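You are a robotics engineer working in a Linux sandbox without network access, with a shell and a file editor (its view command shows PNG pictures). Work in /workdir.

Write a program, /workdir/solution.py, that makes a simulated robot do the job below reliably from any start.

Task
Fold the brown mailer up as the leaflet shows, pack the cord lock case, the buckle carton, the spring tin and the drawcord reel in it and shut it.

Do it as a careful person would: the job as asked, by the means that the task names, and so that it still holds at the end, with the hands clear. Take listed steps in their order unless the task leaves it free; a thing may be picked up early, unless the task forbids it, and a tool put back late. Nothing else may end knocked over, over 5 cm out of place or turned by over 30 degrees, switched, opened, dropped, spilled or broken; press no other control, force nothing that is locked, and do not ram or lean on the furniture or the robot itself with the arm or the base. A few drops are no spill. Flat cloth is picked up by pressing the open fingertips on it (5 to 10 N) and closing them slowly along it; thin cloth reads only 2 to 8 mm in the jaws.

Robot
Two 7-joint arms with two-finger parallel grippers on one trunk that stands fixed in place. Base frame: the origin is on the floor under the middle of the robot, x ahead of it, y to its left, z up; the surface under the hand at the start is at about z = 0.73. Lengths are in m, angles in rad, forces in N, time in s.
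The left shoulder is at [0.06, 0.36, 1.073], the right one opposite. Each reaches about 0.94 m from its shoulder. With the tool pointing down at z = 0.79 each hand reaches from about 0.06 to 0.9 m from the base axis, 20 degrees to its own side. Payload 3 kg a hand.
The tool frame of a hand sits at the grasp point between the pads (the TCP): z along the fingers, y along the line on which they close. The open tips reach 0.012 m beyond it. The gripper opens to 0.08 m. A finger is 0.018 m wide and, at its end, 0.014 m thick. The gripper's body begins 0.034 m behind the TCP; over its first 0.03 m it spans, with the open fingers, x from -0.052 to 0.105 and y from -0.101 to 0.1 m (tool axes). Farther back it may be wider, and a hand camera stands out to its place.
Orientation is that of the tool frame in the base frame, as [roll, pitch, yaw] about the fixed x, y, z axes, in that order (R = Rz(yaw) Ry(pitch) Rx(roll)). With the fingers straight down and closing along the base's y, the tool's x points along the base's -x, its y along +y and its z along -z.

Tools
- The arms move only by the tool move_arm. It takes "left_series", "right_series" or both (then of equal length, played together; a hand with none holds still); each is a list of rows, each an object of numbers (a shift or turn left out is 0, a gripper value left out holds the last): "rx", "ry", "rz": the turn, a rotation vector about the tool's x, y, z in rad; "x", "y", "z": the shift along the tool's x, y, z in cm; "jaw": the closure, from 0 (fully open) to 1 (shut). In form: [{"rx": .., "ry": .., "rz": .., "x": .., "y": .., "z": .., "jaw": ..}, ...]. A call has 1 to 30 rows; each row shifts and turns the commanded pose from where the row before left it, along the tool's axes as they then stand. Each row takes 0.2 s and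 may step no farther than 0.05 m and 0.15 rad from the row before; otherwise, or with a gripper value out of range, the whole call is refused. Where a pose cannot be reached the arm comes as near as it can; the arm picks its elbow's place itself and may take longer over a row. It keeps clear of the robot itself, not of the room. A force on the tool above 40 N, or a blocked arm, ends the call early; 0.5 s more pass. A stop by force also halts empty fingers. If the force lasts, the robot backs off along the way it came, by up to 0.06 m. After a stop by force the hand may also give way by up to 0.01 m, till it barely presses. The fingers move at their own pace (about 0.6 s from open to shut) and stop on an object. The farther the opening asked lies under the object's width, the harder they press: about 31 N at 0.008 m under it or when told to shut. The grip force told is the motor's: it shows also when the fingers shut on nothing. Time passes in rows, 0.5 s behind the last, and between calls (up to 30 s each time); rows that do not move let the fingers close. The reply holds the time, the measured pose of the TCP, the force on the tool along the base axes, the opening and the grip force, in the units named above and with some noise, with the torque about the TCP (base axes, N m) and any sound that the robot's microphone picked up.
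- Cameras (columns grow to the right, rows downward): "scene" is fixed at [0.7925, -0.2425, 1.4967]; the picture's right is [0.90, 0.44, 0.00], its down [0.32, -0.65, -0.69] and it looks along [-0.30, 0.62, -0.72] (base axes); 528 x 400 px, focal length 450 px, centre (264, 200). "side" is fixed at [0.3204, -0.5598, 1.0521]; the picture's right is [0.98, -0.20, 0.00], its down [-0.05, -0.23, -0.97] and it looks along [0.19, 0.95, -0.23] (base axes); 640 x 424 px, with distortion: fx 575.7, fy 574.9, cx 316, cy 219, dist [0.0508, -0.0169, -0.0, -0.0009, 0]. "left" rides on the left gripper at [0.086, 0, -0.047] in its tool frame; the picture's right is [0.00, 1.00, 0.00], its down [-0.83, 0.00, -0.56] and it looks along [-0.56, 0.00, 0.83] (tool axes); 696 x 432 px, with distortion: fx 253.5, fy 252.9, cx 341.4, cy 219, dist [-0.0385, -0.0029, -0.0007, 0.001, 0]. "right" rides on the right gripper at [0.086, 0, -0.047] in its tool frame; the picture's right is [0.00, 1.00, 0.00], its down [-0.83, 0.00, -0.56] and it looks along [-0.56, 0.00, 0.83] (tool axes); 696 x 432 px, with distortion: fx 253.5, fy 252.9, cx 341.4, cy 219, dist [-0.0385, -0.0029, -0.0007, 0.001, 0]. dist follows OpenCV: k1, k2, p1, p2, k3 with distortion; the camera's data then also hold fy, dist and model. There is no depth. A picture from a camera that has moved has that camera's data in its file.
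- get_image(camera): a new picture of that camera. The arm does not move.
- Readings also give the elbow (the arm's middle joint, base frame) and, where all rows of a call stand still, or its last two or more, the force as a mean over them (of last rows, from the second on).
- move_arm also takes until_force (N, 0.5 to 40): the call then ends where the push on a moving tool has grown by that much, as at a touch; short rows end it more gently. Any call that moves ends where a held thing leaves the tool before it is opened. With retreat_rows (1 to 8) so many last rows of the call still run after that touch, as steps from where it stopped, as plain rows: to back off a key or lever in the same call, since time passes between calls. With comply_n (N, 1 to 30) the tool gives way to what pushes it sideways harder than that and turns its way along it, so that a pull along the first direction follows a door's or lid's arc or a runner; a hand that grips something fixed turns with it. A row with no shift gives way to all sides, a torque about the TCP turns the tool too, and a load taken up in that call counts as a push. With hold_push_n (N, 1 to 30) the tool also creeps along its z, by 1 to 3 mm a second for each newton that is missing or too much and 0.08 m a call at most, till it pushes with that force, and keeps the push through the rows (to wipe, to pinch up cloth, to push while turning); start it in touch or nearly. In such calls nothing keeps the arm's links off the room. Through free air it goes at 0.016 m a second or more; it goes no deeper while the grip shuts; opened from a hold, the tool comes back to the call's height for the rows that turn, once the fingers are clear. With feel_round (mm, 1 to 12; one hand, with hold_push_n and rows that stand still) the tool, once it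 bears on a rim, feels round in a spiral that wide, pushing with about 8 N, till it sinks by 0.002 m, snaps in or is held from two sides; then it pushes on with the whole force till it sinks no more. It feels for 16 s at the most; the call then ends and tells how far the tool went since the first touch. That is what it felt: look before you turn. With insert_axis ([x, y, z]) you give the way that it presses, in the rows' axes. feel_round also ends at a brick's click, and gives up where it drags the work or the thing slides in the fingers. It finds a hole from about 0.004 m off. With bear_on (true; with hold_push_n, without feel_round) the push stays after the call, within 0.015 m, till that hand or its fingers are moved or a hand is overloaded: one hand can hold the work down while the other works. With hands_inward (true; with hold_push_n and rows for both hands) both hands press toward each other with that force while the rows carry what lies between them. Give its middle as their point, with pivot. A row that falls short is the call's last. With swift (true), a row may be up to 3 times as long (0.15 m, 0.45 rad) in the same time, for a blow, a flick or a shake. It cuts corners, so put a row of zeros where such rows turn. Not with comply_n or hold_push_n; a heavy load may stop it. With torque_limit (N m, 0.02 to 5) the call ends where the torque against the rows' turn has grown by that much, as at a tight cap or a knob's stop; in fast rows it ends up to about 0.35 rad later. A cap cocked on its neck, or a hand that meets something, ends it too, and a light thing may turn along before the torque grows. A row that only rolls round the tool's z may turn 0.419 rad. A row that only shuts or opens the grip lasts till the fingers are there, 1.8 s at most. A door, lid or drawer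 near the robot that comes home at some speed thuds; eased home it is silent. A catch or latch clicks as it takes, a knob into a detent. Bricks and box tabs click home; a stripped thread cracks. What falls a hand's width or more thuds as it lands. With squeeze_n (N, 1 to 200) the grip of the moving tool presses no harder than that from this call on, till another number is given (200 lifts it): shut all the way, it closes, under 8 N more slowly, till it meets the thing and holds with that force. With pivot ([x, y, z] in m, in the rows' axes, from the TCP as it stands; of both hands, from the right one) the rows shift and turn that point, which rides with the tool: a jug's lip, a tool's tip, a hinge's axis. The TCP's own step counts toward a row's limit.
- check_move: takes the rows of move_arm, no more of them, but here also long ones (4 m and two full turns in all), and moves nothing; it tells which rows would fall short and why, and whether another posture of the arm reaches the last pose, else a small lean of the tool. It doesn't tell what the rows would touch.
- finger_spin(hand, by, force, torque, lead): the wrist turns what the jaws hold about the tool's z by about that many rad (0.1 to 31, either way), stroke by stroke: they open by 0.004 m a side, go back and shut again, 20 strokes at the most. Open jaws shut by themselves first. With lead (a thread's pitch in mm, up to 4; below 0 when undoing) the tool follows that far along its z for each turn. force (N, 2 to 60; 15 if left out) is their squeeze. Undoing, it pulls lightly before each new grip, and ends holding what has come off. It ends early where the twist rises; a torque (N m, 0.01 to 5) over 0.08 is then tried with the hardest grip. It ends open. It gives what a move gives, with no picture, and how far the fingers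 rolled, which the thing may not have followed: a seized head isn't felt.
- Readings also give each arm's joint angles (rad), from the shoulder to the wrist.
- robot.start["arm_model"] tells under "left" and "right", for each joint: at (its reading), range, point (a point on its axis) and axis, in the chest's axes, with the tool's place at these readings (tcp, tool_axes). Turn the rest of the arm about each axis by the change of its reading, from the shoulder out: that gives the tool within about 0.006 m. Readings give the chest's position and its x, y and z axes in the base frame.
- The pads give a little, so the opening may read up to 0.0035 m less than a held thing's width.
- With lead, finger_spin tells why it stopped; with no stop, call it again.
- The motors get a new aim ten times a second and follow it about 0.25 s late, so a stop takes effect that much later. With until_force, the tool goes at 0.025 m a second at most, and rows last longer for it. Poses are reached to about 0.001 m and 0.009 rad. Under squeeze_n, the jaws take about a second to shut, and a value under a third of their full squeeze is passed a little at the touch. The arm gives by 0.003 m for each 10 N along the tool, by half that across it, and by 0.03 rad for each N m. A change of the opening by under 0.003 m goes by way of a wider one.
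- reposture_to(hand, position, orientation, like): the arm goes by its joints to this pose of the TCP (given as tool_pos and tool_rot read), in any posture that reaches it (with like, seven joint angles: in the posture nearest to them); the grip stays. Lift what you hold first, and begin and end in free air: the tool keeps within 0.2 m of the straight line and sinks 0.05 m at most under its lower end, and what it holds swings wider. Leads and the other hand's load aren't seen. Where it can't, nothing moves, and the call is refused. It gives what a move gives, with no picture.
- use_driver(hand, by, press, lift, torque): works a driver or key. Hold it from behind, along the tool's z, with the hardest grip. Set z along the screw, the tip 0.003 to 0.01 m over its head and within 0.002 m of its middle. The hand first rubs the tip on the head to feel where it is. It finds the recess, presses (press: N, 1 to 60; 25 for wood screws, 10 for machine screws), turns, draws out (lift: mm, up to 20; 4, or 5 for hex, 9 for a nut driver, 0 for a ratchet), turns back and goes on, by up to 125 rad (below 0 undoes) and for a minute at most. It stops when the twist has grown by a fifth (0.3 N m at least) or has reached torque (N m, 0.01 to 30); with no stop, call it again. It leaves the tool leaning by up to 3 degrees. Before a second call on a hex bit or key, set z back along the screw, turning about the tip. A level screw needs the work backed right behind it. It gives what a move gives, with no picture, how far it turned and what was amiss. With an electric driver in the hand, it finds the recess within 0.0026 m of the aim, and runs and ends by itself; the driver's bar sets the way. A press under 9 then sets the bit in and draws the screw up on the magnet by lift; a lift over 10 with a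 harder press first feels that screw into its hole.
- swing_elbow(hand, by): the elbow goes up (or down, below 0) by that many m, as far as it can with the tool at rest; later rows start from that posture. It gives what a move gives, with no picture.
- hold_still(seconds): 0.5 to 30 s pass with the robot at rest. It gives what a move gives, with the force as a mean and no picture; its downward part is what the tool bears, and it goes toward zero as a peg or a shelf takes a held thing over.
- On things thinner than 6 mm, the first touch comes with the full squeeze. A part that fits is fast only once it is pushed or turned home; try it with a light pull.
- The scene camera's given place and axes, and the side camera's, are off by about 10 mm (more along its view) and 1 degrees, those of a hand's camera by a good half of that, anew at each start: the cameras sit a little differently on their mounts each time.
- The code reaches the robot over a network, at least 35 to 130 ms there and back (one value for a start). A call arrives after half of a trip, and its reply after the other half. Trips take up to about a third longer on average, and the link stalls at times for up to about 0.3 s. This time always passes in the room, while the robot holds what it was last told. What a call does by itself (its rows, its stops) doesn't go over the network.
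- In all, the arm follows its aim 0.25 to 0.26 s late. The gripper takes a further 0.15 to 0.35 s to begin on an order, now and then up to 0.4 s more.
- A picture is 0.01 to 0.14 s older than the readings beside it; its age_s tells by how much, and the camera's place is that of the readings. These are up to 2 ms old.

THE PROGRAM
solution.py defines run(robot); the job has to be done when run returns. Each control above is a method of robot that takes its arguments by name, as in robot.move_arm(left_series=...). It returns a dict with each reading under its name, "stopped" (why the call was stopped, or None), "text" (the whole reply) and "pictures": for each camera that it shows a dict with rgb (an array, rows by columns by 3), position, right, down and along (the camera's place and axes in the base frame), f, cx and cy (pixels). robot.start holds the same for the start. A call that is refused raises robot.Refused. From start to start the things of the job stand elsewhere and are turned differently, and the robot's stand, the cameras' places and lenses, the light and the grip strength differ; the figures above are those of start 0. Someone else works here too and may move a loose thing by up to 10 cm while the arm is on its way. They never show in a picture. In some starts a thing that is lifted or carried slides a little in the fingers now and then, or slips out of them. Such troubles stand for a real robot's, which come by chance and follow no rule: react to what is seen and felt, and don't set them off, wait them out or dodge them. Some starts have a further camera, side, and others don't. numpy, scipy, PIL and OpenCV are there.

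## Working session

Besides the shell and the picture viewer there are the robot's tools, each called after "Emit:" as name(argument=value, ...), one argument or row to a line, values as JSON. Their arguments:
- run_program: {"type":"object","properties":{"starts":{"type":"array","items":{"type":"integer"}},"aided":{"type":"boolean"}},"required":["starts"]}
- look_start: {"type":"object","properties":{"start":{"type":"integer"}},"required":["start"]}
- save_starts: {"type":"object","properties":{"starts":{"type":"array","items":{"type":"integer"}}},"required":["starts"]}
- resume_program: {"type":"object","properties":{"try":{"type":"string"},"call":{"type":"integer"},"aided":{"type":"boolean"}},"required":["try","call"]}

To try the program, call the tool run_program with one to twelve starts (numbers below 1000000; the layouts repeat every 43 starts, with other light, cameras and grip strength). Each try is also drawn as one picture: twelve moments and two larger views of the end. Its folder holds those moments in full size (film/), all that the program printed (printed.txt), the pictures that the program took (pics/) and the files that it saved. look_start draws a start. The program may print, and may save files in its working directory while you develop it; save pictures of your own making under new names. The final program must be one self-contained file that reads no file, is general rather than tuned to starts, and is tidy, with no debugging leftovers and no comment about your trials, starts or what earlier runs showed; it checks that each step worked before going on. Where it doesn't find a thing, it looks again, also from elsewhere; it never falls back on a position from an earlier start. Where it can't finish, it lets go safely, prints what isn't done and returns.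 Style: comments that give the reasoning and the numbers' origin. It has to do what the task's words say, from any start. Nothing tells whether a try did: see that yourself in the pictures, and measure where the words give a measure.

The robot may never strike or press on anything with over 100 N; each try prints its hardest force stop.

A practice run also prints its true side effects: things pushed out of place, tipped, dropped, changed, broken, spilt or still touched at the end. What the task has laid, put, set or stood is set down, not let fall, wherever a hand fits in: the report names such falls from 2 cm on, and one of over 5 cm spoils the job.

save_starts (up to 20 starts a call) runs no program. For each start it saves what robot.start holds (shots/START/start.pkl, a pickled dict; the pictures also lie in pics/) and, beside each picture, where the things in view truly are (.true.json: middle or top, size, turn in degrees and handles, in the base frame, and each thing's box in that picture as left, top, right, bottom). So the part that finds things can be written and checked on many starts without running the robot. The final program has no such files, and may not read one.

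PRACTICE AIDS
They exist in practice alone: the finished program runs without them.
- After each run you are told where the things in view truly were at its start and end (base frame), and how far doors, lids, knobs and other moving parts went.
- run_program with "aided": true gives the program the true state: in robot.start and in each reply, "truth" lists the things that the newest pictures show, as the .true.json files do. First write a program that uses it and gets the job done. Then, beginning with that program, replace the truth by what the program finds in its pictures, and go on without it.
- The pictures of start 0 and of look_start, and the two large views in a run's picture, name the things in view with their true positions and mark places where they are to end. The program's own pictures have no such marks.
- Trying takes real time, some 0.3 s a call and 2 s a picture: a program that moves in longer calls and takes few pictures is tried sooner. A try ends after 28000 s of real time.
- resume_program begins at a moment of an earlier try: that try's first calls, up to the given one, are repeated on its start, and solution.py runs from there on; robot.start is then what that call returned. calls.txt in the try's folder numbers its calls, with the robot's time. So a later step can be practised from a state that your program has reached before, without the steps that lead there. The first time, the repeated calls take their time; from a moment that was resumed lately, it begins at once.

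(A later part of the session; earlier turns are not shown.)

```bash
cd /workdir; cat src/f_items.py; cat src/h_run.py
```

```text
# ---------------------------------------------------------------- handling the items
# The left hand does this, since the items lie on its side. A grasp is given in the item's
# frame (x along its length) as the tool's axes and the width that the jaws will read.

GRASP_HEIGHT = 11 + TIP  # the fingertips reach halfway down an item
CARRY_HEIGHT = 45 + TIP  # it is carried 12 mm above the others, so that it has not far to fall


def grasp_pose(item, grasp, height):
    """A leaning hand aims its fingertips at the item, not its TCP."""
    R = rot(Z, item['yaw']) @ grasp[0]
    return vec(item['x'] - 18 * R[0, 2], item['y'] - 18 * R[1, 2], TABLE + height), R


def at_item(bot, item, grasp, height):
    """The waypoint, in the left hand's frame of work, that has this grasp over the item."""
    return bot.to_frame('left', grasp_pose(item, grasp, height))


def reach_of(name):
    length, width, _ = ITEMS[name]
    return length / 2 if is_round(name) else np.hypot(length, width) / 2


def outline_of(name, item):
    length, width, _ = ITEMS[name]
    angles = np.arange(0, 360, 15)
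    ring = np.column_stack([cos(angles), sin(angles), 0 * angles])
    ring = ring if is_round(name) else ring / np.abs(ring).max(1, keepdims=True)
    return (ring * vec(length, width, 0) / 2) @ rot(Z, item['yaw']).T + vec(item['x'], item['y'], TABLE + 20)


def grasp_margin(bot, name, grasp):
    """How much room the hand has at this grasp: from the wall, the leaflet, the mailer, the other items
    and the end of its reach (the wrist, 215 mm behind the TCP, gets 790 mm from the shoulder)."""
    p, R = grasp_pose(bot.items[name], grasp, GRASP_HEIGHT)
    body = some(hand_balls(p[None], R[None]), 0, FINGERS)
    around = np.vstack([outline_of(other, place) for other, place in bot.items.items() if other != name]
                       + [in_room(EDGE_POINTS, bot.state)])
    margin = min(bot.room.clearance(body)[0], gap(body, (around, vec(0)))[0],
                 765 - np.hypot(*(p - 215 * R[:, 2] - bot.arm['left'].points[0])[:2]))
    x, y, _ = np.abs((around - p) @ upright(R)).T
    # The fingers stand 8 mm off the item and are 13.5 mm thick; 5 mm from them is as good as 10 from a wall.
    return min(margin, 5 + np.maximum(x - 9, y - grasp[1] / 2 - 21.5).min())


def plain_grasps(name):
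    """Upright, across the length: the way the item goes into the mailer."""
    return [(down(rot(Z, turn) @ Y), ITEMS[name][0]) for turn in range(0, 360, 30 if is_round(name) else 180)]


def awkward_grasps(name):
    """Also across the width, askew (the jaws turn the item straight) and leaning."""
    length, width, _ = ITEMS[name]
    turns = range(0, 360, 15) if is_round(name) else [t + d for t in range(0, 360, 90) for d in (0, -15, 15)]
    return [(rot(Z, turn) @ lean(Y, tilt) @ down(Y), length if abs(cos(turn)) > 0.7 else width)
            for turn in turns for tilt in (0, -15, 15, -30, 28)]


def pick(bot, name, grasps, onward):
    """Takes the item with the grasp that suits both it and the way onward(grasp); returns that grasp."""
    def way(grasp):
        item = bot.items[name]
        clear = {**item, 'x': min(item['x'], 740), 'y': min(item['y'], bot.room.wall - 130)}  # where the hand can turn
        return [at_item(bot, place, grasp, z) for place, z in
                ((clear, 150), (item, 130), (item, GRASP_HEIGHT), (item, CARRY_HEIGHT), (clear, CARRY_HEIGHT))] + onward(grasp)

    def effort(grasp):
        return max(0, 15 - grasp_margin(bot, name, grasp)) + 4 * np.linalg.norm(grasp[0][:2, 2])

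    bot.release('left')
    for _ in range(3):
        grasp = min(sorted(grasps, key=effort)[:6], key=lambda grasp: effort(grasp) + bot.plan('left', way(grasp))[1])
        bot.clear_for('left', way(grasp))
        bot.swing('left', way(grasp))
        bot.go('left', [(*w, min(80, grasp[1] + 16)) for w in way(grasp)[:2]])
        # A last look from close by, since someone may have moved it.
        was = bot.items[name]
        if not bot.spot(name, [bot.shot('left')], (was['x'] - 110, was['x'] + 110, was['y'] - 110, was['y'] + 110)):
            del bot.items[name]
            raise Trouble(f'the {name} is no longer there')
        item = bot.items[name]
        item['yaw'] = was['yaw'] + wrap(2 * (item['yaw'] - was['yaw'])) / 2
        if near(was, item, 15, 15):
            break
    else:
        raise Trouble(f'the {name} does not stay put')
    above, low, *lifted = way(grasp)[1:5]
    bot.go('left', [above, moved(low, z=30)])
    bot.go('left', [low], step=8, again=0)
    bot.grip('left', 0)
    if abs(bot.width('left') - grasp[1]) > 6:
        raise Trouble(f'the {name} is not in the jaws')
    bot.go('left', lifted, step=18)
    return grasp


def still_held(bot, name, grasp):
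    if abs(bot.width('left') - grasp[1]) > 6:
        raise Trouble(f'the {name} has slipped out')


def swept_by_blank(bot):
    """Level points that the blank passes over on its way to the place of work."""
    if bot.state.get('back', 0) > 40:
        return in_room(EDGE_POINTS, bot.state)[:, :2]
    places = carry_places(bot.state, bot.first_place) + carry_places(bot.first_place, bot.place)
    points = [in_room(EDGE_POINTS, place)[::6, :2] for place in places]
    # The camera of the hand that holds the lid down comes low beside it, and so do the fingers that raise the left flap.
    return np.vstack(points + [vec(bot.first_place['x'] + 165, bot.first_place['y'] + 190)]
                     + [vec(bot.place['x'] + x, bot.place['y'] + y) for x in (-50, -28, -6) for y in (230, 262)])


def badly_placed(bot, name, swept):
    item = bot.items[name]
    return (np.hypot(*(swept - (item['x'], item['y'])).T).min() < reach_of(name) + 8
            or max(grasp_margin(bot, name, grasp) for grasp in plain_grasps(name)) < 8)


def free_spot(bot, name, swept):
    """A place with room all round, where the item can lie with its length ahead."""
    def worth(spot):
        others = [distance(spot, item) for other, item in bot.items.items() if other != name]
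        clear = np.hypot(*(swept - (spot['x'], spot['y'])).T).min()
        return min(others + [115, 2 * clear]) - 0.03 * distance(spot, bot.items[name])

    room = bot.room
    return max(({'x': x, 'y': y, 'yaw': 0} for x in np.arange(max(room.edge + 50, 380), 760, 15)
                for y in np.arange(bot.place['y'] + 200, room.wall - 124, 15)
                if x < room.foot(y + vec(-50, 0, 50)).min() - 100), key=worth)


def shift_item(bot, name, swept):
    """Sets the item down in a free place."""
    spot = free_spot(bot, name, swept)

    def onward(grasp):
        item = bot.items[name]
        ahead = np.degrees(np.arctan2(grasp[0][1, 1], grasp[0][0, 1]))
        askew = wrap(4 * ahead) / 4
        yaw = item['yaw'] + wrap(2 * (-(ahead if is_round(name) else askew) - item['yaw'])) / 2
        return [at_item(bot, {**spot, 'yaw': yaw}, grasp, z) for z in (CARRY_HEIGHT, GRASP_HEIGHT + 1)]

    bot.set_frame('left', ROOM)
    grasp = pick(bot, name, awkward_grasps(name), onward)
    way = onward(grasp)
    bot.go('left', way[:-1], step=35)
    bot.go('left', way[-1:], step=9, again=0)
    still_held(bot, name, grasp)
    bot.grip('left', min(80, grasp[1] + 14))
    bot.rise('left')
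    bot.items[name] = spot


def find_missing(bot, names):
    for name in names:
        if name not in bot.items:
            bot.search(name)


def make_room(bot):
    """Moves the items that lie where the blank is to go, or where they are hard to grasp."""
    find_missing(bot, ITEMS)
    swept = swept_by_blank(bot)
    for name in ITEMS:
        if badly_placed(bot, name, swept):
            shift_item(bot, name, swept)


# Two rows, seen from the front wall, filled from the right. The upright lid keeps the hand from the back row,
# so an item for it is set down in the middle and pushed. name: where it is set down, up to which x and y the floor
# is still bare, and the fingers' x, y and opening as they push it.
PACKING = {'spring tin': ((33, -4), (78, 48), [(33, -38, 14), (33, -32, 14), (47, -3, 14)]),
           'cord lock case': ((-22, -6), (22, 48), [(-22, -41, 20), (-22, -3, 20)]),
           'buckle carton': ((23, -23), (78, -1), [(-26, -23, 0), (-5, -23, 0)]),
           'drawcord reel': ((-33, -23), (0, -1), [])}


def fingers(x, y, z, opening=None):
    """Upright in the mailer, closing along its length; z is the fingertips' height."""
    return vec(x, y, z + TIP), down(-Y), opening


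def put_in(bot, name, x, y):
    def onward(grasp):
        # Round the lid's left wing, then over the wall (61 mm) in front of the lid.
        p, R = at_item(bot, bot.items[name], grasp, CARRY_HEIGHT)
        return [(vec(-270, np.clip(p[1], -60, 120), p[2]), R), fingers(-270, -22, 45), fingers(-160, -22, 45),
                fingers(-160, -22, 85), fingers(x, -22, 85), fingers(x, y, 66), fingers(x, y, 30), fingers(x, y, 18)]

    bring(bot, bot.place)
    find_missing(bot, [name])
    if max(grasp_margin(bot, name, grasp) for grasp in plain_grasps(name)) < 3:
        shift_item(bot, name, swept_by_blank(bot))
    bot.set_frame('left', bot.state)
    grasp = pick(bot, name, plain_grasps(name), onward)
    way = onward(grasp)
    del bot.items[name]
    bot.go('left', way[:-2], step=35)
    # The hand's body clears the walls by 3 mm with the fingertips at 18; the item is then 4 mm above the base.
    bot.go('left', way[-2:], step=9, again=0)
    still_held(bot, name, grasp)
    bot.grip('left', grasp[1] + 6)
    bot.packed.append(name)


def fallen_in(shot, state, bare):
    """The x, y and yaw in the mailer of whatever hides the part of its floor that should be bare, or None."""
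    xs, ys = np.arange(-78, bare[0]), np.arange(-46, bare[1])
    grid = np.stack(np.broadcast_arrays(xs[:, None], ys, 24), 2) @ rot(Z, state['yaw']).T + vec(state['x'], state['y'], TABLE)
    patch = np.uint8(sample(shot.brown, shot.pixels(grid)) < 0.5)
    for operation, size in ((cv2.MORPH_CLOSE, 11), (cv2.MORPH_OPEN, 15)):
        patch = cv2.morphologyEx(patch, operation, np.ones((size, size)), borderValue=0)
    if patch.sum() < 450:  # a third of the smallest item's top
        return None
    (column, row), _, angle = cv2.minAreaRect(cv2.findNonZero(patch))
    return xs[0] + row, ys[0] + column, wrap(-4 * angle) / 4


def draw_into_place(bot, name):
    """If the item has slipped out over the mailer, the fingertips bear on its top and draw it to where it belongs."""
    goal, bare, pushes = PACKING[name]
    for _ in range(3):
        bot.approach('left', [fingers(-20, -30, bot.high)])
        lying = fallen_in(bot.shot('left'), bot.state, bare)
        if lying is None:
            return
        x, y, yaw = lying
        # The hand's body has to keep off the lid, which lets it turn by 20 degrees.
        yaw = 0 if is_round(name) else np.clip(yaw, -20, 20)
        if not pushes or np.hypot(x - goal[0], y - goal[1]) < 7 and abs(yaw) < 8:
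            break
        x, y, top = np.clip(x, -62, 62), np.clip(y, -40, -4), 2 * HALF_CARD + ITEMS[name][2]
        way = [(vec(x, y, z + TIP), rot(Z, yaw) @ down(-Y), 6) for z in (90, 50, top)]
        bot.go('left', way[:2])
        bot.go('left', way[2:], step=5, again=0)
        bot.press('left', 6)
        z = bot.pose('left')[0][2] - TIP
        bot.go('left', [fingers(*goal, z), fingers(*goal, z + 6), fingers(goal[0], -22, 90)], step=7, again=0)
    bot.packed.append(name)


def pack(bot, name):
    (x, y), _, pushes = PACKING[name]
    if name not in bot.items and name not in bot.packed:
        draw_into_place(bot, name)
    if name not in bot.packed:
        put_in(bot, name, x, y)
    elif pushes:
        bot.approach('left', [fingers(x, -22, 90)])
    else:
        return
    # The fingertips pass over the item at 32 and push it at 18.
    way = [fingers(x, y, 32)]
    if pushes:
        way += [fingers(*pushes[0][:2], 32, pushes[0][2])] * 3 + [fingers(*p[:2], 18, p[2]) for p in pushes]
    bot.go('left', way, step=12)
    p, R = bot.pose('left')
    bot.go('left', [(p + vec(0, -3, 15), R), (vec(p[0], -22, 90), R), (vec(p[0], -30, bot.high), R)])
    bot.look(['left'])


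# ---------------------------------------------------------------- the job

STEPS = [('finding the things', survey),
         ('making room', make_room),
         ('raising the front wall', raise_front),
         ('bending the back crease', tip_up_base),
         ('raising the back wall', raise_back),
         ('folding in the left ears', lambda bot: prepare_side(bot, 'left')),
         ('folding in the right ears', lambda bot: prepare_side(bot, 'right')),
         ('rolling in the right wall', roll_right),
         ('rolling in the left wall', roll_left),
         *[(f'packing the {name}', lambda bot, name=name: pack(bot, name)) for name in PACKING],
         ('bending the tuck', bend_tuck),
         ('bending the left wing', lambda bot: bend_wing(bot, 'left')),
         ('bending the right wing', lambda bot: bend_wing(bot, 'right')),
         ('shutting the lid', shut_lid)]
ATTEMPTS = 6


def achieve(bot, name, step):
    """Tries a step till its checks pass; before each new attempt the hands let go and the mailer is found anew."""
    bot.leeway = 20
    for attempt in range(ATTEMPTS):
        try:
            if attempt and bot.place:
                bot.look_from_both_sides()
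            step(bot)
            return True
        except (Trouble, bot.robot.Refused) as trouble:
            print(f'{name}: {trouble}')
            bot.let_go()
            if isinstance(trouble, OutOfReach):
                bot.leeway = 7
    return False


def run(robot):
    bot = Bot(robot)
    for number, (name, step) in enumerate(STEPS):
        if not achieve(bot, name, step):
            print('Not done:', ', '.join(name for name, _ in STEPS[number:]))
            return
    print('The mailer is folded, packed and shut.')
```

```bash
cd /workdir; sed -n 305,402p src/g_fold.py; cat src/d_arm.py
```

```text
def fold_back_ear(bot, hand):
    """Bends the ear to 145 degrees, so that it rests at 73. The wing above it leaves no room for a pinch."""
    start, push = back_ear_start, back_ear_push
    parts = [([moved(start(-12), 45, 0, 30), moved(start(-12), 24, 0, 9), start(-12)], 45),
             ([start(a) for a in range(0, 81, 10)], 10),
             ([start(a) for a in (60, 40, 20)] + [moved(start(20), 40, -10, 10), moved(start(20), 60, -20, 60),
                                                  moved(push(28), 35, -10, 32), moved(push(28), 30)], 45),
             ([push(a) for a in range(28, 149, 10)], 10),
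             ([push(a) for a in range(138, 57, -20)] + [moved(push(58), 20, 0, 4), moved(push(58), 20, -10, 35)], 45)]
    bot.approach(hand, on_side(SIDE[hand], [w for way, _ in parts for w in way[::2]]))
    for way, step in parts:
        bot.go(hand, on_side(SIDE[hand], way), step=step)


def fold_front_ear(bot, hand):
    """Pinches the ear and turns it about its crease. A push would tip the front wall in and dig the ear into the flap."""
    def grip(angle, opening=None):
        turn = rot(X, 6) @ rot(Z, angle)  # the front wall is kept at 84 degrees, so that the ear rises as it turns
        return vec(90, -55.5, HALF_CARD) + turn @ vec(35, 0, 36), turn @ down(X), opening

    def way(turn):
        rest = bot.state.get(f'{hand} front ear', 0)
        astride = moved(grip(rest, 40), y=4 - 38 * cos(bot.state['front']))
        return turn(on_side(SIDE[hand], [moved(astride, z=55), astride]
                            + [grip(a) for a in [*np.arange(rest, 142, 8), 142, 142, *range(134, 77, -8)]]
                            + [grip(76, 24)] * 3 + [moved(grip(76), z=55)]))

    bot.set_frame(hand, bot.state)
    turn = min((list, turned_round), key=lambda turn: bot.plan(hand, way(turn)[::3], bot.balls(OTHER[hand]))[1])
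    pinch(bot, hand, way(turn), 'front ear')
    bot.go(hand, way(turn)[2:])
    del bot.holding[hand]


def fold_ears(bot, hand):
    for ear, fold in ((f'{hand} back ear', fold_back_ear), (f'{hand} front ear', fold_front_ear)):
        if ear not in bot.settled:
            fold(bot, hand)
            bot.rise(hand)
            bot.check(hand, {ear: (73, 55, 180)})
            bot.settle({ear: 73})


def flap_ramp(angle, tilt, y=-28):
    """The side of the shut fingers, 22 mm from their end, under the tip of the side flap (122 mm long)."""
    tip = vec(93.4, y, HALF_CARD) + rot(Y, -angle) @ vec(122, 0, -HALF_CARD)
    return touching(tip, lean(X, tilt) @ down(X), (-9, 0, TIP - 22), 0)


def flap_peg(x, z, tilt, turn, y):
    """The shut fingertips with their innermost corner at x and z."""
    R = lean(X, tilt) @ down(rot(Z, -turn) @ X)
    corner = min(TIP_CORNERS @ R.T, key=lambda corner: corner[0])
    return vec(x - corner[0], y, z - corner[2]), R, 0


def raise_flap(bot, hand):
    """The other hand lifts the mailer by 85 mm; this one gets under the side flap, which rises on it as the
    mailer comes down again, and pushes it upright."""
    def holder_at(lift):
        # Aloft, the back wall is let lean back, or the base would hang down.
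        return lid_grip(holder, np.interp(lift, [0, 40], [78, 70]), lift)

    holder, side = OTHER[hand], SIDE[hand]
    lifts = vec(85, 80, 73, 65, 55, 45, 35, 25, 15, 7, 0, -3.5)
    heights = np.maximum(0, 0.92 * lifts)
    ramp = [moved(flap_ramp(np.degrees(np.arcsin((heights[0] - z) / 122)), 29, -15), 3, 0, z) for z in heights]
    under = [moved(ramp[0], 28, 0, 40), moved(ramp[0], 28), ramp[0]]
    up = [flap_ramp(a, 35) for a in (44, 50, 56)] + [flap_peg(95 + 98 * cos(a), HALF_CARD + 98 * sin(a), 35, 0, -28)
                                                    for a in range(64, 95, 6)]
    bot.approach(hand, on_side(side, [moved(under[0], z=30)] + under + ramp[::3] + up[::2]))
    bot.go(holder, [holder_at(z) for z in (3, 20, 85)], step=20, turn=0.1)
    try:
        bot.go(hand, on_side(side, under), step=18)
        bot.together({holder: [holder_at(z) for z in lifts], hand: on_side(side, ramp)}, step=12)
    except Trouble:
        # What is held aloft is set down before it is let go of.
        bot.go(holder, [holder_at(0)], step=12, again=0)
        raise
    bot.go(hand, on_side(side, up), step=12)
    bot.wait(2)
    bot.go(hand, on_side(side, up[::-2] + [moved(up[0], 30)]), step=30)
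    bot.rise(hand)
    bot.check(hand, {f'{hand} outer wall': (46, 30, 70)})
    still_pinched(bot, holder)


def prepare_side(bot, hand):
    """Folds in the ears of this hand's side, and leaves the side flap resting half raised."""
    holder = OTHER[hand]
    if bot.state.get(f'{hand} outer wall', 0) > 28:
        return
    hold_lid(bot, holder)
    fold_ears(bot, hand)
    raise_flap(bot, hand)
    # If the lid has slid in the jaws, it is taken anew for the next step.


# ---------------------------------------------------------------- the arms

OTHER = {'left': 'right', 'right': 'left'}
SIDE = {'left': -1, 'right': 1}  # the side of the mailer that each hand works on
TIP = 12.2  # the fingertips reach this far beyond the TCP; they are 18 wide and 13.5 thick

# The hand as balls in the tool frame (x, y, z, radius): body, camera, wrist and, last, three for the fingers.
HAND = np.array([(0, y, z, r) for y in (-78, -40, 0, 40, 78) for z, r in ((-54, 26), (-78, 31))]
                + [(94, 0, -59, 22), (60, 0, -78, 12), (-40, 0, -60, 22), (0, -68, -122, 30), (0, 90, -100, 20)]
                + [(0, 0, -125, 48), (0, 0, -170, 50), (0, 0, -215, 55), (0, 0, -250, 50)]
                + [(0, 0, -8, 22), (0, -45, -12, 22), (0, 45, -12, 22)], float)
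# The balls on the arm: three on its column, two on its shoulder, then upper arm, elbow, forearm and wrist.
LINK_RADII = vec(85, 72, 72, 72, 72, 70, 70, 85, 80, 65, 60, 55, 55, 45, 45, 60)
UPPER_ARM, WRIST, FLANGE, FINGERS = 5, 11, 16, -3  # where these parts begin among an arm's balls


def hand_balls(p, R):
    return p[:, None] + HAND[:, :3] @ R.transpose(0, 2, 1), HAND[:, 3]


def some(balls, first, end):
    return balls[0][:, first:end], balls[1][first:end]


def damped_step(Jt, error):
    return (Jt @ np.linalg.solve(Jt.transpose(0, 2, 1) @ Jt + 4e-4 * np.eye(6), error[:, :, None]))[:, :, 0]


class Arm:
    """One arm's kinematics in the base frame, for many postures (rows of joint angles) at once."""

    def __init__(self, model, chest, chest_axes):
        C = np.array(chest_axes).T
        self.zero = np.array(model['at'])
        self.low, self.high = np.array(model['range']).T
        self.points, self.tcp = ((np.array(model[key]) @ C.T + chest) * 1000 for key in ('point', 'tcp'))
        self.axes = np.array([unit(C @ axis) for axis in model['axis']])
        self.tool = Rotation.from_matrix(C @ np.array(model['tool_axes']).T).as_matrix()
        self.skew = np.array([np.cross(np.eye(3), axis) for axis in self.axes])

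    def forward(self, q):
        """The tool's position and axes, and each joint's point and axis."""
        angles = (q - self.zero)[:, :, None, None]
        turns = np.eye(3) + np.sin(angles) * self.skew + (1 - np.cos(angles)) * (self.skew @ self.skew)
        R, t, points, directions = np.broadcast_to(np.eye(3), (len(q), 3, 3)), np.zeros((len(q), 3)), [], []
        for i in range(7):
            points.append(R @ self.points[i] + t)
            directions.append(R @ self.axes[i])
            R = R @ turns[:, i]
            t = points[-1] - R @ self.points[i]
        return R @ self.tcp + t, R @ self.tool, np.stack(points, 1), np.stack(directions, 1)

    def solve(self, q, p, R, rounds=4):
        """Damped least squares toward the pose; returns the postures and how far each stays off (mm)."""
        for k in range(rounds + 1):
            at, turned, points, directions = self.forward(q)
            error = np.hstack([(p - at) / 1000, Rotation.from_matrix(R @ turned.transpose(0, 2, 1)).as_rotvec()])
            if k == rounds or np.abs(error).max() < 2e-4:
                break
            Jt = np.concatenate([np.cross(directions, (at[:, None] - points) / 1000), directions], 2)
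            change = damped_step(Jt, error)
            # A joint at the end of its range is left out, so that the others make up for it.
            stuck = np.where(change > 0, q >= self.high, q <= self.low)
            if stuck.any():
                change = damped_step(Jt * ~stuck[:, :, None], error)
            q = np.clip(q + change / np.maximum(1, 2 * np.abs(change).max(1, keepdims=True)), self.low, self.high)
        return q, 1000 * np.linalg.norm(error[:, :3], axis=1) + 100 * np.linalg.norm(error[:, 3:], axis=1)

    def postures(self, p, R):
        """Different postures that reach the pose, from seeds with the elbow swung round and the wrist turned."""
        x, y, _ = p - self.points[0]
        bearing = np.arctan2(y, x) * self.axes[0][2]
        seeds = [[bearing + swing, 0.3, -0.8 * swing, 2.0, 0, 0.8, wrist]
                 for swing in np.arange(-1.6, 1.7, 0.4) for wrist in (-2.9, -0.8, 1.3)]
        q, error = self.solve(np.clip(seeds, self.low, self.high), p, R, 25)
        kept = []
        for posture in q[error < 0.5]:
            if all(np.abs(posture - other).max() > 0.15 for other in kept):
                kept.append(posture)
        return np.array(kept).reshape(-1, 7)

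    def balls(self, q):
        """The arm's links, from the shoulder on, and the hand."""
        p, R, points, directions = self.forward(q.reshape(-1, 7))
        shoulder, elbow, wrist = points[:, 1], points[:, 3], points[:, 5]
        forearm = directions[:, 4] * np.sign(np.sum(directions[:, 4] * (wrist - elbow), 1))[:, None]
        links = [shoulder - below * Z for below in (290, 200, 110)] + [shoulder + s * directions[:, 1] for s in (-65, 65)]
        links += [(shoulder + points[:, 2]) / 2, points[:, 2], elbow + 45 * directions[:, 3], elbow - 45 * directions[:, 3],
                  wrist - 280 * forearm, wrist - 200 * forearm]
        links += [wrist - back * forearm + aside * directions[:, 5] for back in (0, 100) for aside in (-55, 55)] + [wrist]
        centres, radii = hand_balls(p, R)
        return np.concatenate([np.stack(links, 1), centres], 1), np.r_[LINK_RADII, radii]

    def own_clearance(self, balls):
        """The least distance from the trunk, of the links from the table and of the hand from the shoulder."""
        centres, radii = balls
        trunk = np.hypot(centres[:, :, 0] + 30, centres[:, :, 1]) - 40 - radii
        table = centres[:, :, 2] - TABLE - 20 - radii
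        shoulder = np.linalg.norm(centres - vec(*self.points[0, :2], 1000), axis=2) - 90 - radii
        return np.hstack([trunk[:, UPPER_ARM:], table[:, UPPER_ARM:FLANGE], shoulder[:, WRIST:]]).min(1)


UNREACHABLE = 150  # the cost of a way that no posture can follow


def passed(start, goal):
    """The postures that a swing passes, for each row of starts and goals."""
    return start[:, None] + (goal - start)[:, None] * np.linspace(0.08, 0.92, 11)[:, None]


class Hands:
    """Moves the hands along waypoints, which are given in each hand's own frame of work."""

    def __init__(self, robot):
        self.robot, self.reply = robot, robot.start
        start = robot.start
        self.arm = {hand: Arm(start['arm_model'][hand], start['chest position'], start['chest axes']) for hand in OTHER}
        # Rows are steps from the commanded pose, so that pose is kept track of.
        self.aim = {hand: self.measured(hand) for hand in OTHER}
        self.came_from = dict(self.aim)  # where the last swing ended: a way out if the hand is held up
        self.frame = {hand: (np.eye(3), TABLE * Z) for hand in OTHER}
        self.room = None
        self.high = 200  # the height at which the hands travel
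        self.clicks = 0
        self.shunned = {hand: [] for hand in OTHER}  # postures in which the arm was held up

    # ---- readings

    def measured(self, hand):
        return (np.array(self.reply[hand + '_tool_pos']) * 1000,
                Rotation.from_euler('xyz', self.reply[hand + '_tool_rot']).as_matrix())

    def joints(self, hand):
        return np.array([self.reply[hand + '_joint angles']])

    def balls(self, hand):
        return self.arm[hand].balls(self.joints(hand))

    def width(self, hand):
        return self.reply[hand + '_width'] * 1000

    def force(self, hand):
        return self.frame[hand][0].T @ self.reply[hand + '_ft_force']

    def to_base(self, hand, waypoint):
        R, t = self.frame[hand]
        return t + R @ waypoint[0], R @ waypoint[1]

    def to_frame(self, hand, pose):
        R, t = self.frame[hand]
        return R.T @ (pose[0] - t), R.T @ pose[1]

    def pose(self, hand):
        return self.to_frame(hand, self.aim[hand])

    def short(self, hand):
        """How far the hand is held back from its commanded place."""
        return self.to_frame(hand, self.measured(hand))[0] - self.pose(hand)[0]

    def set_frame(self, hand, place):
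        self.frame[hand] = rot(Z, place['yaw']), vec(place['x'], place['y'], TABLE)

    # ---- straight moves

    def rows(self, ways, step, turn):
        """For each row: the number of the waypoint it leads to, each hand's row, and where the hands then are."""
        rows, at = [], {hand: self.aim[hand] for hand in ways}
        for number, waypoints in enumerate(zip(*ways.values())):
            goals = [self.to_base(hand, waypoint) for hand, waypoint in zip(ways, waypoints)]
            count = max(len(between(at[hand], goal, step, turn)) for hand, goal in zip(ways, goals))
            for poses in zip(*[between(at[hand], goal, step, turn, count) for hand, goal in zip(ways, goals)]):
                row = {}
                for hand, waypoint, pose in zip(ways, waypoints, poses):
                    (p, R), at[hand] = at[hand], pose
                    values = np.r_[R.T @ (pose[0] - p) / 10, Rotation.from_matrix(R.T @ pose[1]).as_rotvec()]
                    row[hand] = dict(zip(('x', 'y', 'z', 'rx', 'ry', 'rz'), values.tolist()))
                    if len(waypoint) > 2 and waypoint[2] is not None:
                        row[hand]['jaw'] = float(np.clip(1 - waypoint[2] / 80, 0, 1))
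                rows.append((number, row, dict(at)))
        return rows

    def together(self, ways, step=45, turn=0.145, again=2, **options):
        """Moves each given hand along its way, at most step mm and turn rad to a row."""
        rows = self.rows(ways, step, turn)
        for first in range(0, len(rows), 30):
            part = rows[first:first + 30]
            if 'left' in ways and self.room:
                self.keep_elbow_off_wall([at['left'] for _, _, at in part])
            self.reply = self.robot.move_arm(**{hand + '_series': [row[hand] for _, row, _ in part] for hand in ways},
                                             **options)
            self.clicks += self.reply['text'].count('click')
            self.aim.update(part[-1][2])
            if self.reply['stopped']:
                return self.after_stop(ways, part, step, turn, again, options)
        for hand in ways:
            if np.linalg.norm(self.short(hand)) > 17:
                self.take_aim(ways)
                self.shun([hand])
                raise Trouble(f'the {hand} hand fell short')

    def keep_elbow_off_wall(self, poses):
        """The elbow drifts as the hand moves. Where it would meet the wall, it is first swung up and away."""
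        for _ in range(6):
            series = [self.joints('left')]
            for pose in poses:
                series.append(self.arm['left'].solve(series[-1], *pose)[0])
            clearance = self.room.clearance(some(self.arm['left'].balls(np.vstack(series)), UPPER_ARM, WRIST))
            if clearance.min() > min(3, clearance[0] - 1):
                return
            self.reply = self.robot.swing_elbow(hand='left', by=0.012)
        self.shun(['left'])
        raise Trouble('the left elbow would meet the wall')

    def shun(self, hands):
        for hand in hands:
            self.shunned[hand].append(self.joints(hand))

    def take_aim(self, hands):
        self.aim.update({hand: self.measured(hand) for hand in hands})

    def after_stop(self, ways, part, step, turn, again, options):
        """A stop sets the commanded poses to where the hands are. A jolt passes, so the move is taken up again."""
        why, meant = self.reply['stopped'], dict(self.aim)
        self.take_aim(OTHER)
        if 'blocked' in why:
            self.shun(ways)
        # Card that gives way in the jaws is reported as having left them.
        gave_way = 'left the tool' in why and all(self.width(hand) > 1.5 for hand in OTHER if f'{hand} hand' in why)
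        if not (again > 0 and 'force' in why or again > -4 and gave_way):
            raise Trouble(why)
        row = re.search(r'row (\d+)', why)
        number = min(part[:int(row[1])] if row else part,
                     key=lambda row: sum(np.linalg.norm(row[2][hand][0] - self.aim[hand][0]) for hand in ways))[0]
        for hand in set(OTHER) - set(ways):
            if np.linalg.norm(meant[hand][0] - self.aim[hand][0]) > 3:
                self.go(hand, [self.to_frame(hand, meant[hand])], step=4, again=0)
        self.together({hand: way[number:] for hand, way in ways.items()}, step, turn, again - 1, **options)

    def go(self, hand, way, **options):
        self.together({hand: way}, **options)

    def grip(self, hand, opening, squeeze=200):
        self.go(hand, [(*self.pose(hand), opening)], squeeze_n=squeeze)

    def shift(self, hand, *shifts, **options):
        p, R = self.pose(hand)
        self.go(hand, [(p + shift, R) for shift in np.cumsum(shifts, axis=0)], **options)

    def press(self, hand, newtons):
        """Sinks till the hand bears on the work with about this force; the arm gives by 1 mm for each 3 N or so."""
        for _ in range(4):
            missing = newtons - self.force(hand)[2]
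            depth = min(5, missing / 3.3, 12 - self.short(hand)[2])
            if depth < 1:
                return
            self.shift(hand, -depth * Z, 0 * Z, step=2)

    def rise(self, hand):
        """Straight up, and upright once it is clear: leaning, the wrist might come too near the shoulder."""
        p, R = self.pose(hand)
        if p[2] < self.high - 1:
            way = [(vec(p[0], p[1], min(p[2] + 45, self.high)), R), self.over((p, R))]
            try:
                self.go(hand, way)
            except Trouble:
                self.go(hand, way[1:] if self.give_way(OTHER[hand]) else [self.to_frame(hand, self.came_from[hand])])

    def give_way(self, hand):
        """If the hand is aloft and near the other arm, it moves off by 100 mm; tells whether it did."""
        (ours, radii), (theirs, sizes) = self.balls(hand), self.balls(OTHER[hand])
        apart = ours[0, WRIST:, None] - theirs[0]
        gaps = np.linalg.norm(apart, axis=2) - radii[WRIST:, None] - sizes
        if gaps.min() > 60 or self.pose(hand)[0][2] < self.high - 20:
            return False
        away = unit(apart.reshape(-1, 3)[gaps.argmin()] * vec(1, 1, 0))
        self.shift(hand, self.frame[hand][0].T @ (100 * away))
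        return True

    def wait(self, seconds):
        self.reply = self.robot.hold_still(seconds=seconds)

    # ---- choosing postures
    # Straight moves keep the posture that they begin in, so each way begins with a swing to the
    # posture that follows it best: clear of the joints' limits, the room and the other arm.

    def over(self, waypoint):
        return vec(*waypoint[0][:2], max(self.high, waypoint[0][2])), upright(waypoint[1])

    def crowding(self, hand, q, others):
        """The cost of coming near anything, for each series of postures."""
        balls = self.arm[hand].balls(q)
        cost = np.maximum(0, 20 - self.arm[hand].own_clearance(balls)) ** 2 / 60
        if self.room:
            # The robot keeps clear of itself, but not of the room.
            clearance = self.room.clearance(some(balls, UPPER_ARM, FINGERS))
            cost += np.maximum(0, 25 - clearance) ** 2 / 60 + UNREACHABLE * (clearance < -5)
        if others:
            # It stops at a gap of 5 mm or less between these balls.
            apart = gap(balls, others)
            cost += np.maximum(0, 40 - apart) ** 2 / 200 + 1.5 * np.maximum(0, 14 - apart)
        return cost.reshape(len(q), -1).max(1)

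    def plan(self, hand, way, others=None, leave_room=None):
        """The best series of postures for the way, beginning and ending above it, and its cost.

        others: balls to keep clear of all the way; leave_room: balls that the other arm sweeps afterward.
        """
        arm, at = self.arm[hand], self.to_base(hand, self.over(way[0]))
        series = [arm.postures(*at)]
        if not len(series[0]):
            return None, np.inf
        cost = np.zeros(len(series[0]))
        ends = []
        for waypoint in [*way, backed_off(way[-1]), self.over(backed_off(way[-1]))]:
            for at in between(at, self.to_base(hand, waypoint), 60, 0.25):
                q, error = arm.solve(series[-1], *at)
                cost = np.maximum(cost, np.where(error > 1, 30 * error, 0))
                series.append(q)
            ends.append(len(series) - 1)
        q, now = np.stack(series, 1), self.joints(hand)
        slack = np.minimum(q - arm.low, arm.high - q).min(1)
        cost += 200 * (np.maximum(0, 0.25 - slack) ** 2).sum(1)
        # A joint that jumps tells of a singular pose; the arm itself tends to keep its third joint near 0.
        cost += 20 * np.maximum(0, np.abs(np.diff(q, axis=1)).max((1, 2)) - 0.45) + 2 * np.abs(q[:, :, 2]).mean(1)
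        # With the wrist straight, the elbow has to swing to turn the hand, and it is hard to tell how far.
        cost += 20 * np.maximum(0, 0.3 - np.abs(q[:, :, 5]).min(1))
        cost += 10 * sum(np.abs(q - bad).max(2).min(1) < 0.3 for bad in self.shunned[hand])
        # A crowded swing to the start counts for little, since a detour can be taken.
        cost += 0.2 * np.abs(q[:, 0] - now).max(1) + np.minimum(4, self.crowding(hand, passed(now, q[:, 0]), others))
        cost += self.crowding(hand, q, others)
        if leave_room:
            cost += self.crowding(hand, q[:, ends[-3], None], leave_room)
        return q[np.argmin(cost)], cost.min()

    def detour(self, hand, goal, others):
        """The postures to swing through: the goal, and before it one raised or turned aside if that gives more room."""
        arm, now, goal = self.arm[hand], self.joints(hand), goal[None]
        direct = self.crowding(hand, passed(now, goal), others)[0]
        if direct < 1.5:
            return goal
        vias = [now[0] + share * (goal - now)[0] + vec(turn, -lift, 0, bend, 0, 0, 0) for share in (0, 0.5, 1)
                for turn in (-0.7, 0, 0.7) for lift in (0, 0.4, 0.8) for bend in (-0.5, 0, 0.4)]
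        vias = np.clip(vias, arm.low + 0.1, arm.high - 0.1)
        q = np.hstack([passed(now, vias), vias[:, None], passed(vias, goal)])
        lowest = arm.forward(q.reshape(-1, 7))[0][:, 2].reshape(len(q), -1).min(1) - TABLE
        cost = 1 + self.crowding(hand, q, others) + np.maximum(0, self.high - 30 - lowest)
        if min(direct, cost.min()) > UNREACHABLE:
            raise Trouble(f'the {hand} arm has no room to swing')
        return goal if direct < cost.min() else np.vstack([vias[np.argmin(cost)], goal])

    def swing(self, hand, way, leave_room=None):
        """Brings the hand above the way's start."""
        self.rise(hand)
        others = self.balls(OTHER[hand])
        series, cost = self.plan(hand, way, others, leave_room)
        if cost > UNREACHABLE:
            raise OutOfReach(f'the {hand} arm cannot reach')
        postures = self.detour(hand, series[0], others)
        for q, p, R in zip(postures, *self.arm[hand].forward(postures)[:2]):
            self.reply = self.robot.reposture_to(hand=hand, position=(p / 1000).tolist(), like=q.tolist(),
                                                 orientation=Rotation.from_matrix(R).as_euler('xyz').tolist())
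            self.aim[hand] = self.came_from[hand] = p, R
            if self.reply['stopped']:
                self.take_aim(OTHER)
                raise Trouble(self.reply['stopped'])

    def sweep(self, hand, way):
        """The balls that the arm would sweep along the way."""
        q, _ = self.plan(hand, way)
        return None if q is None else self.arm[hand].balls(q)
```

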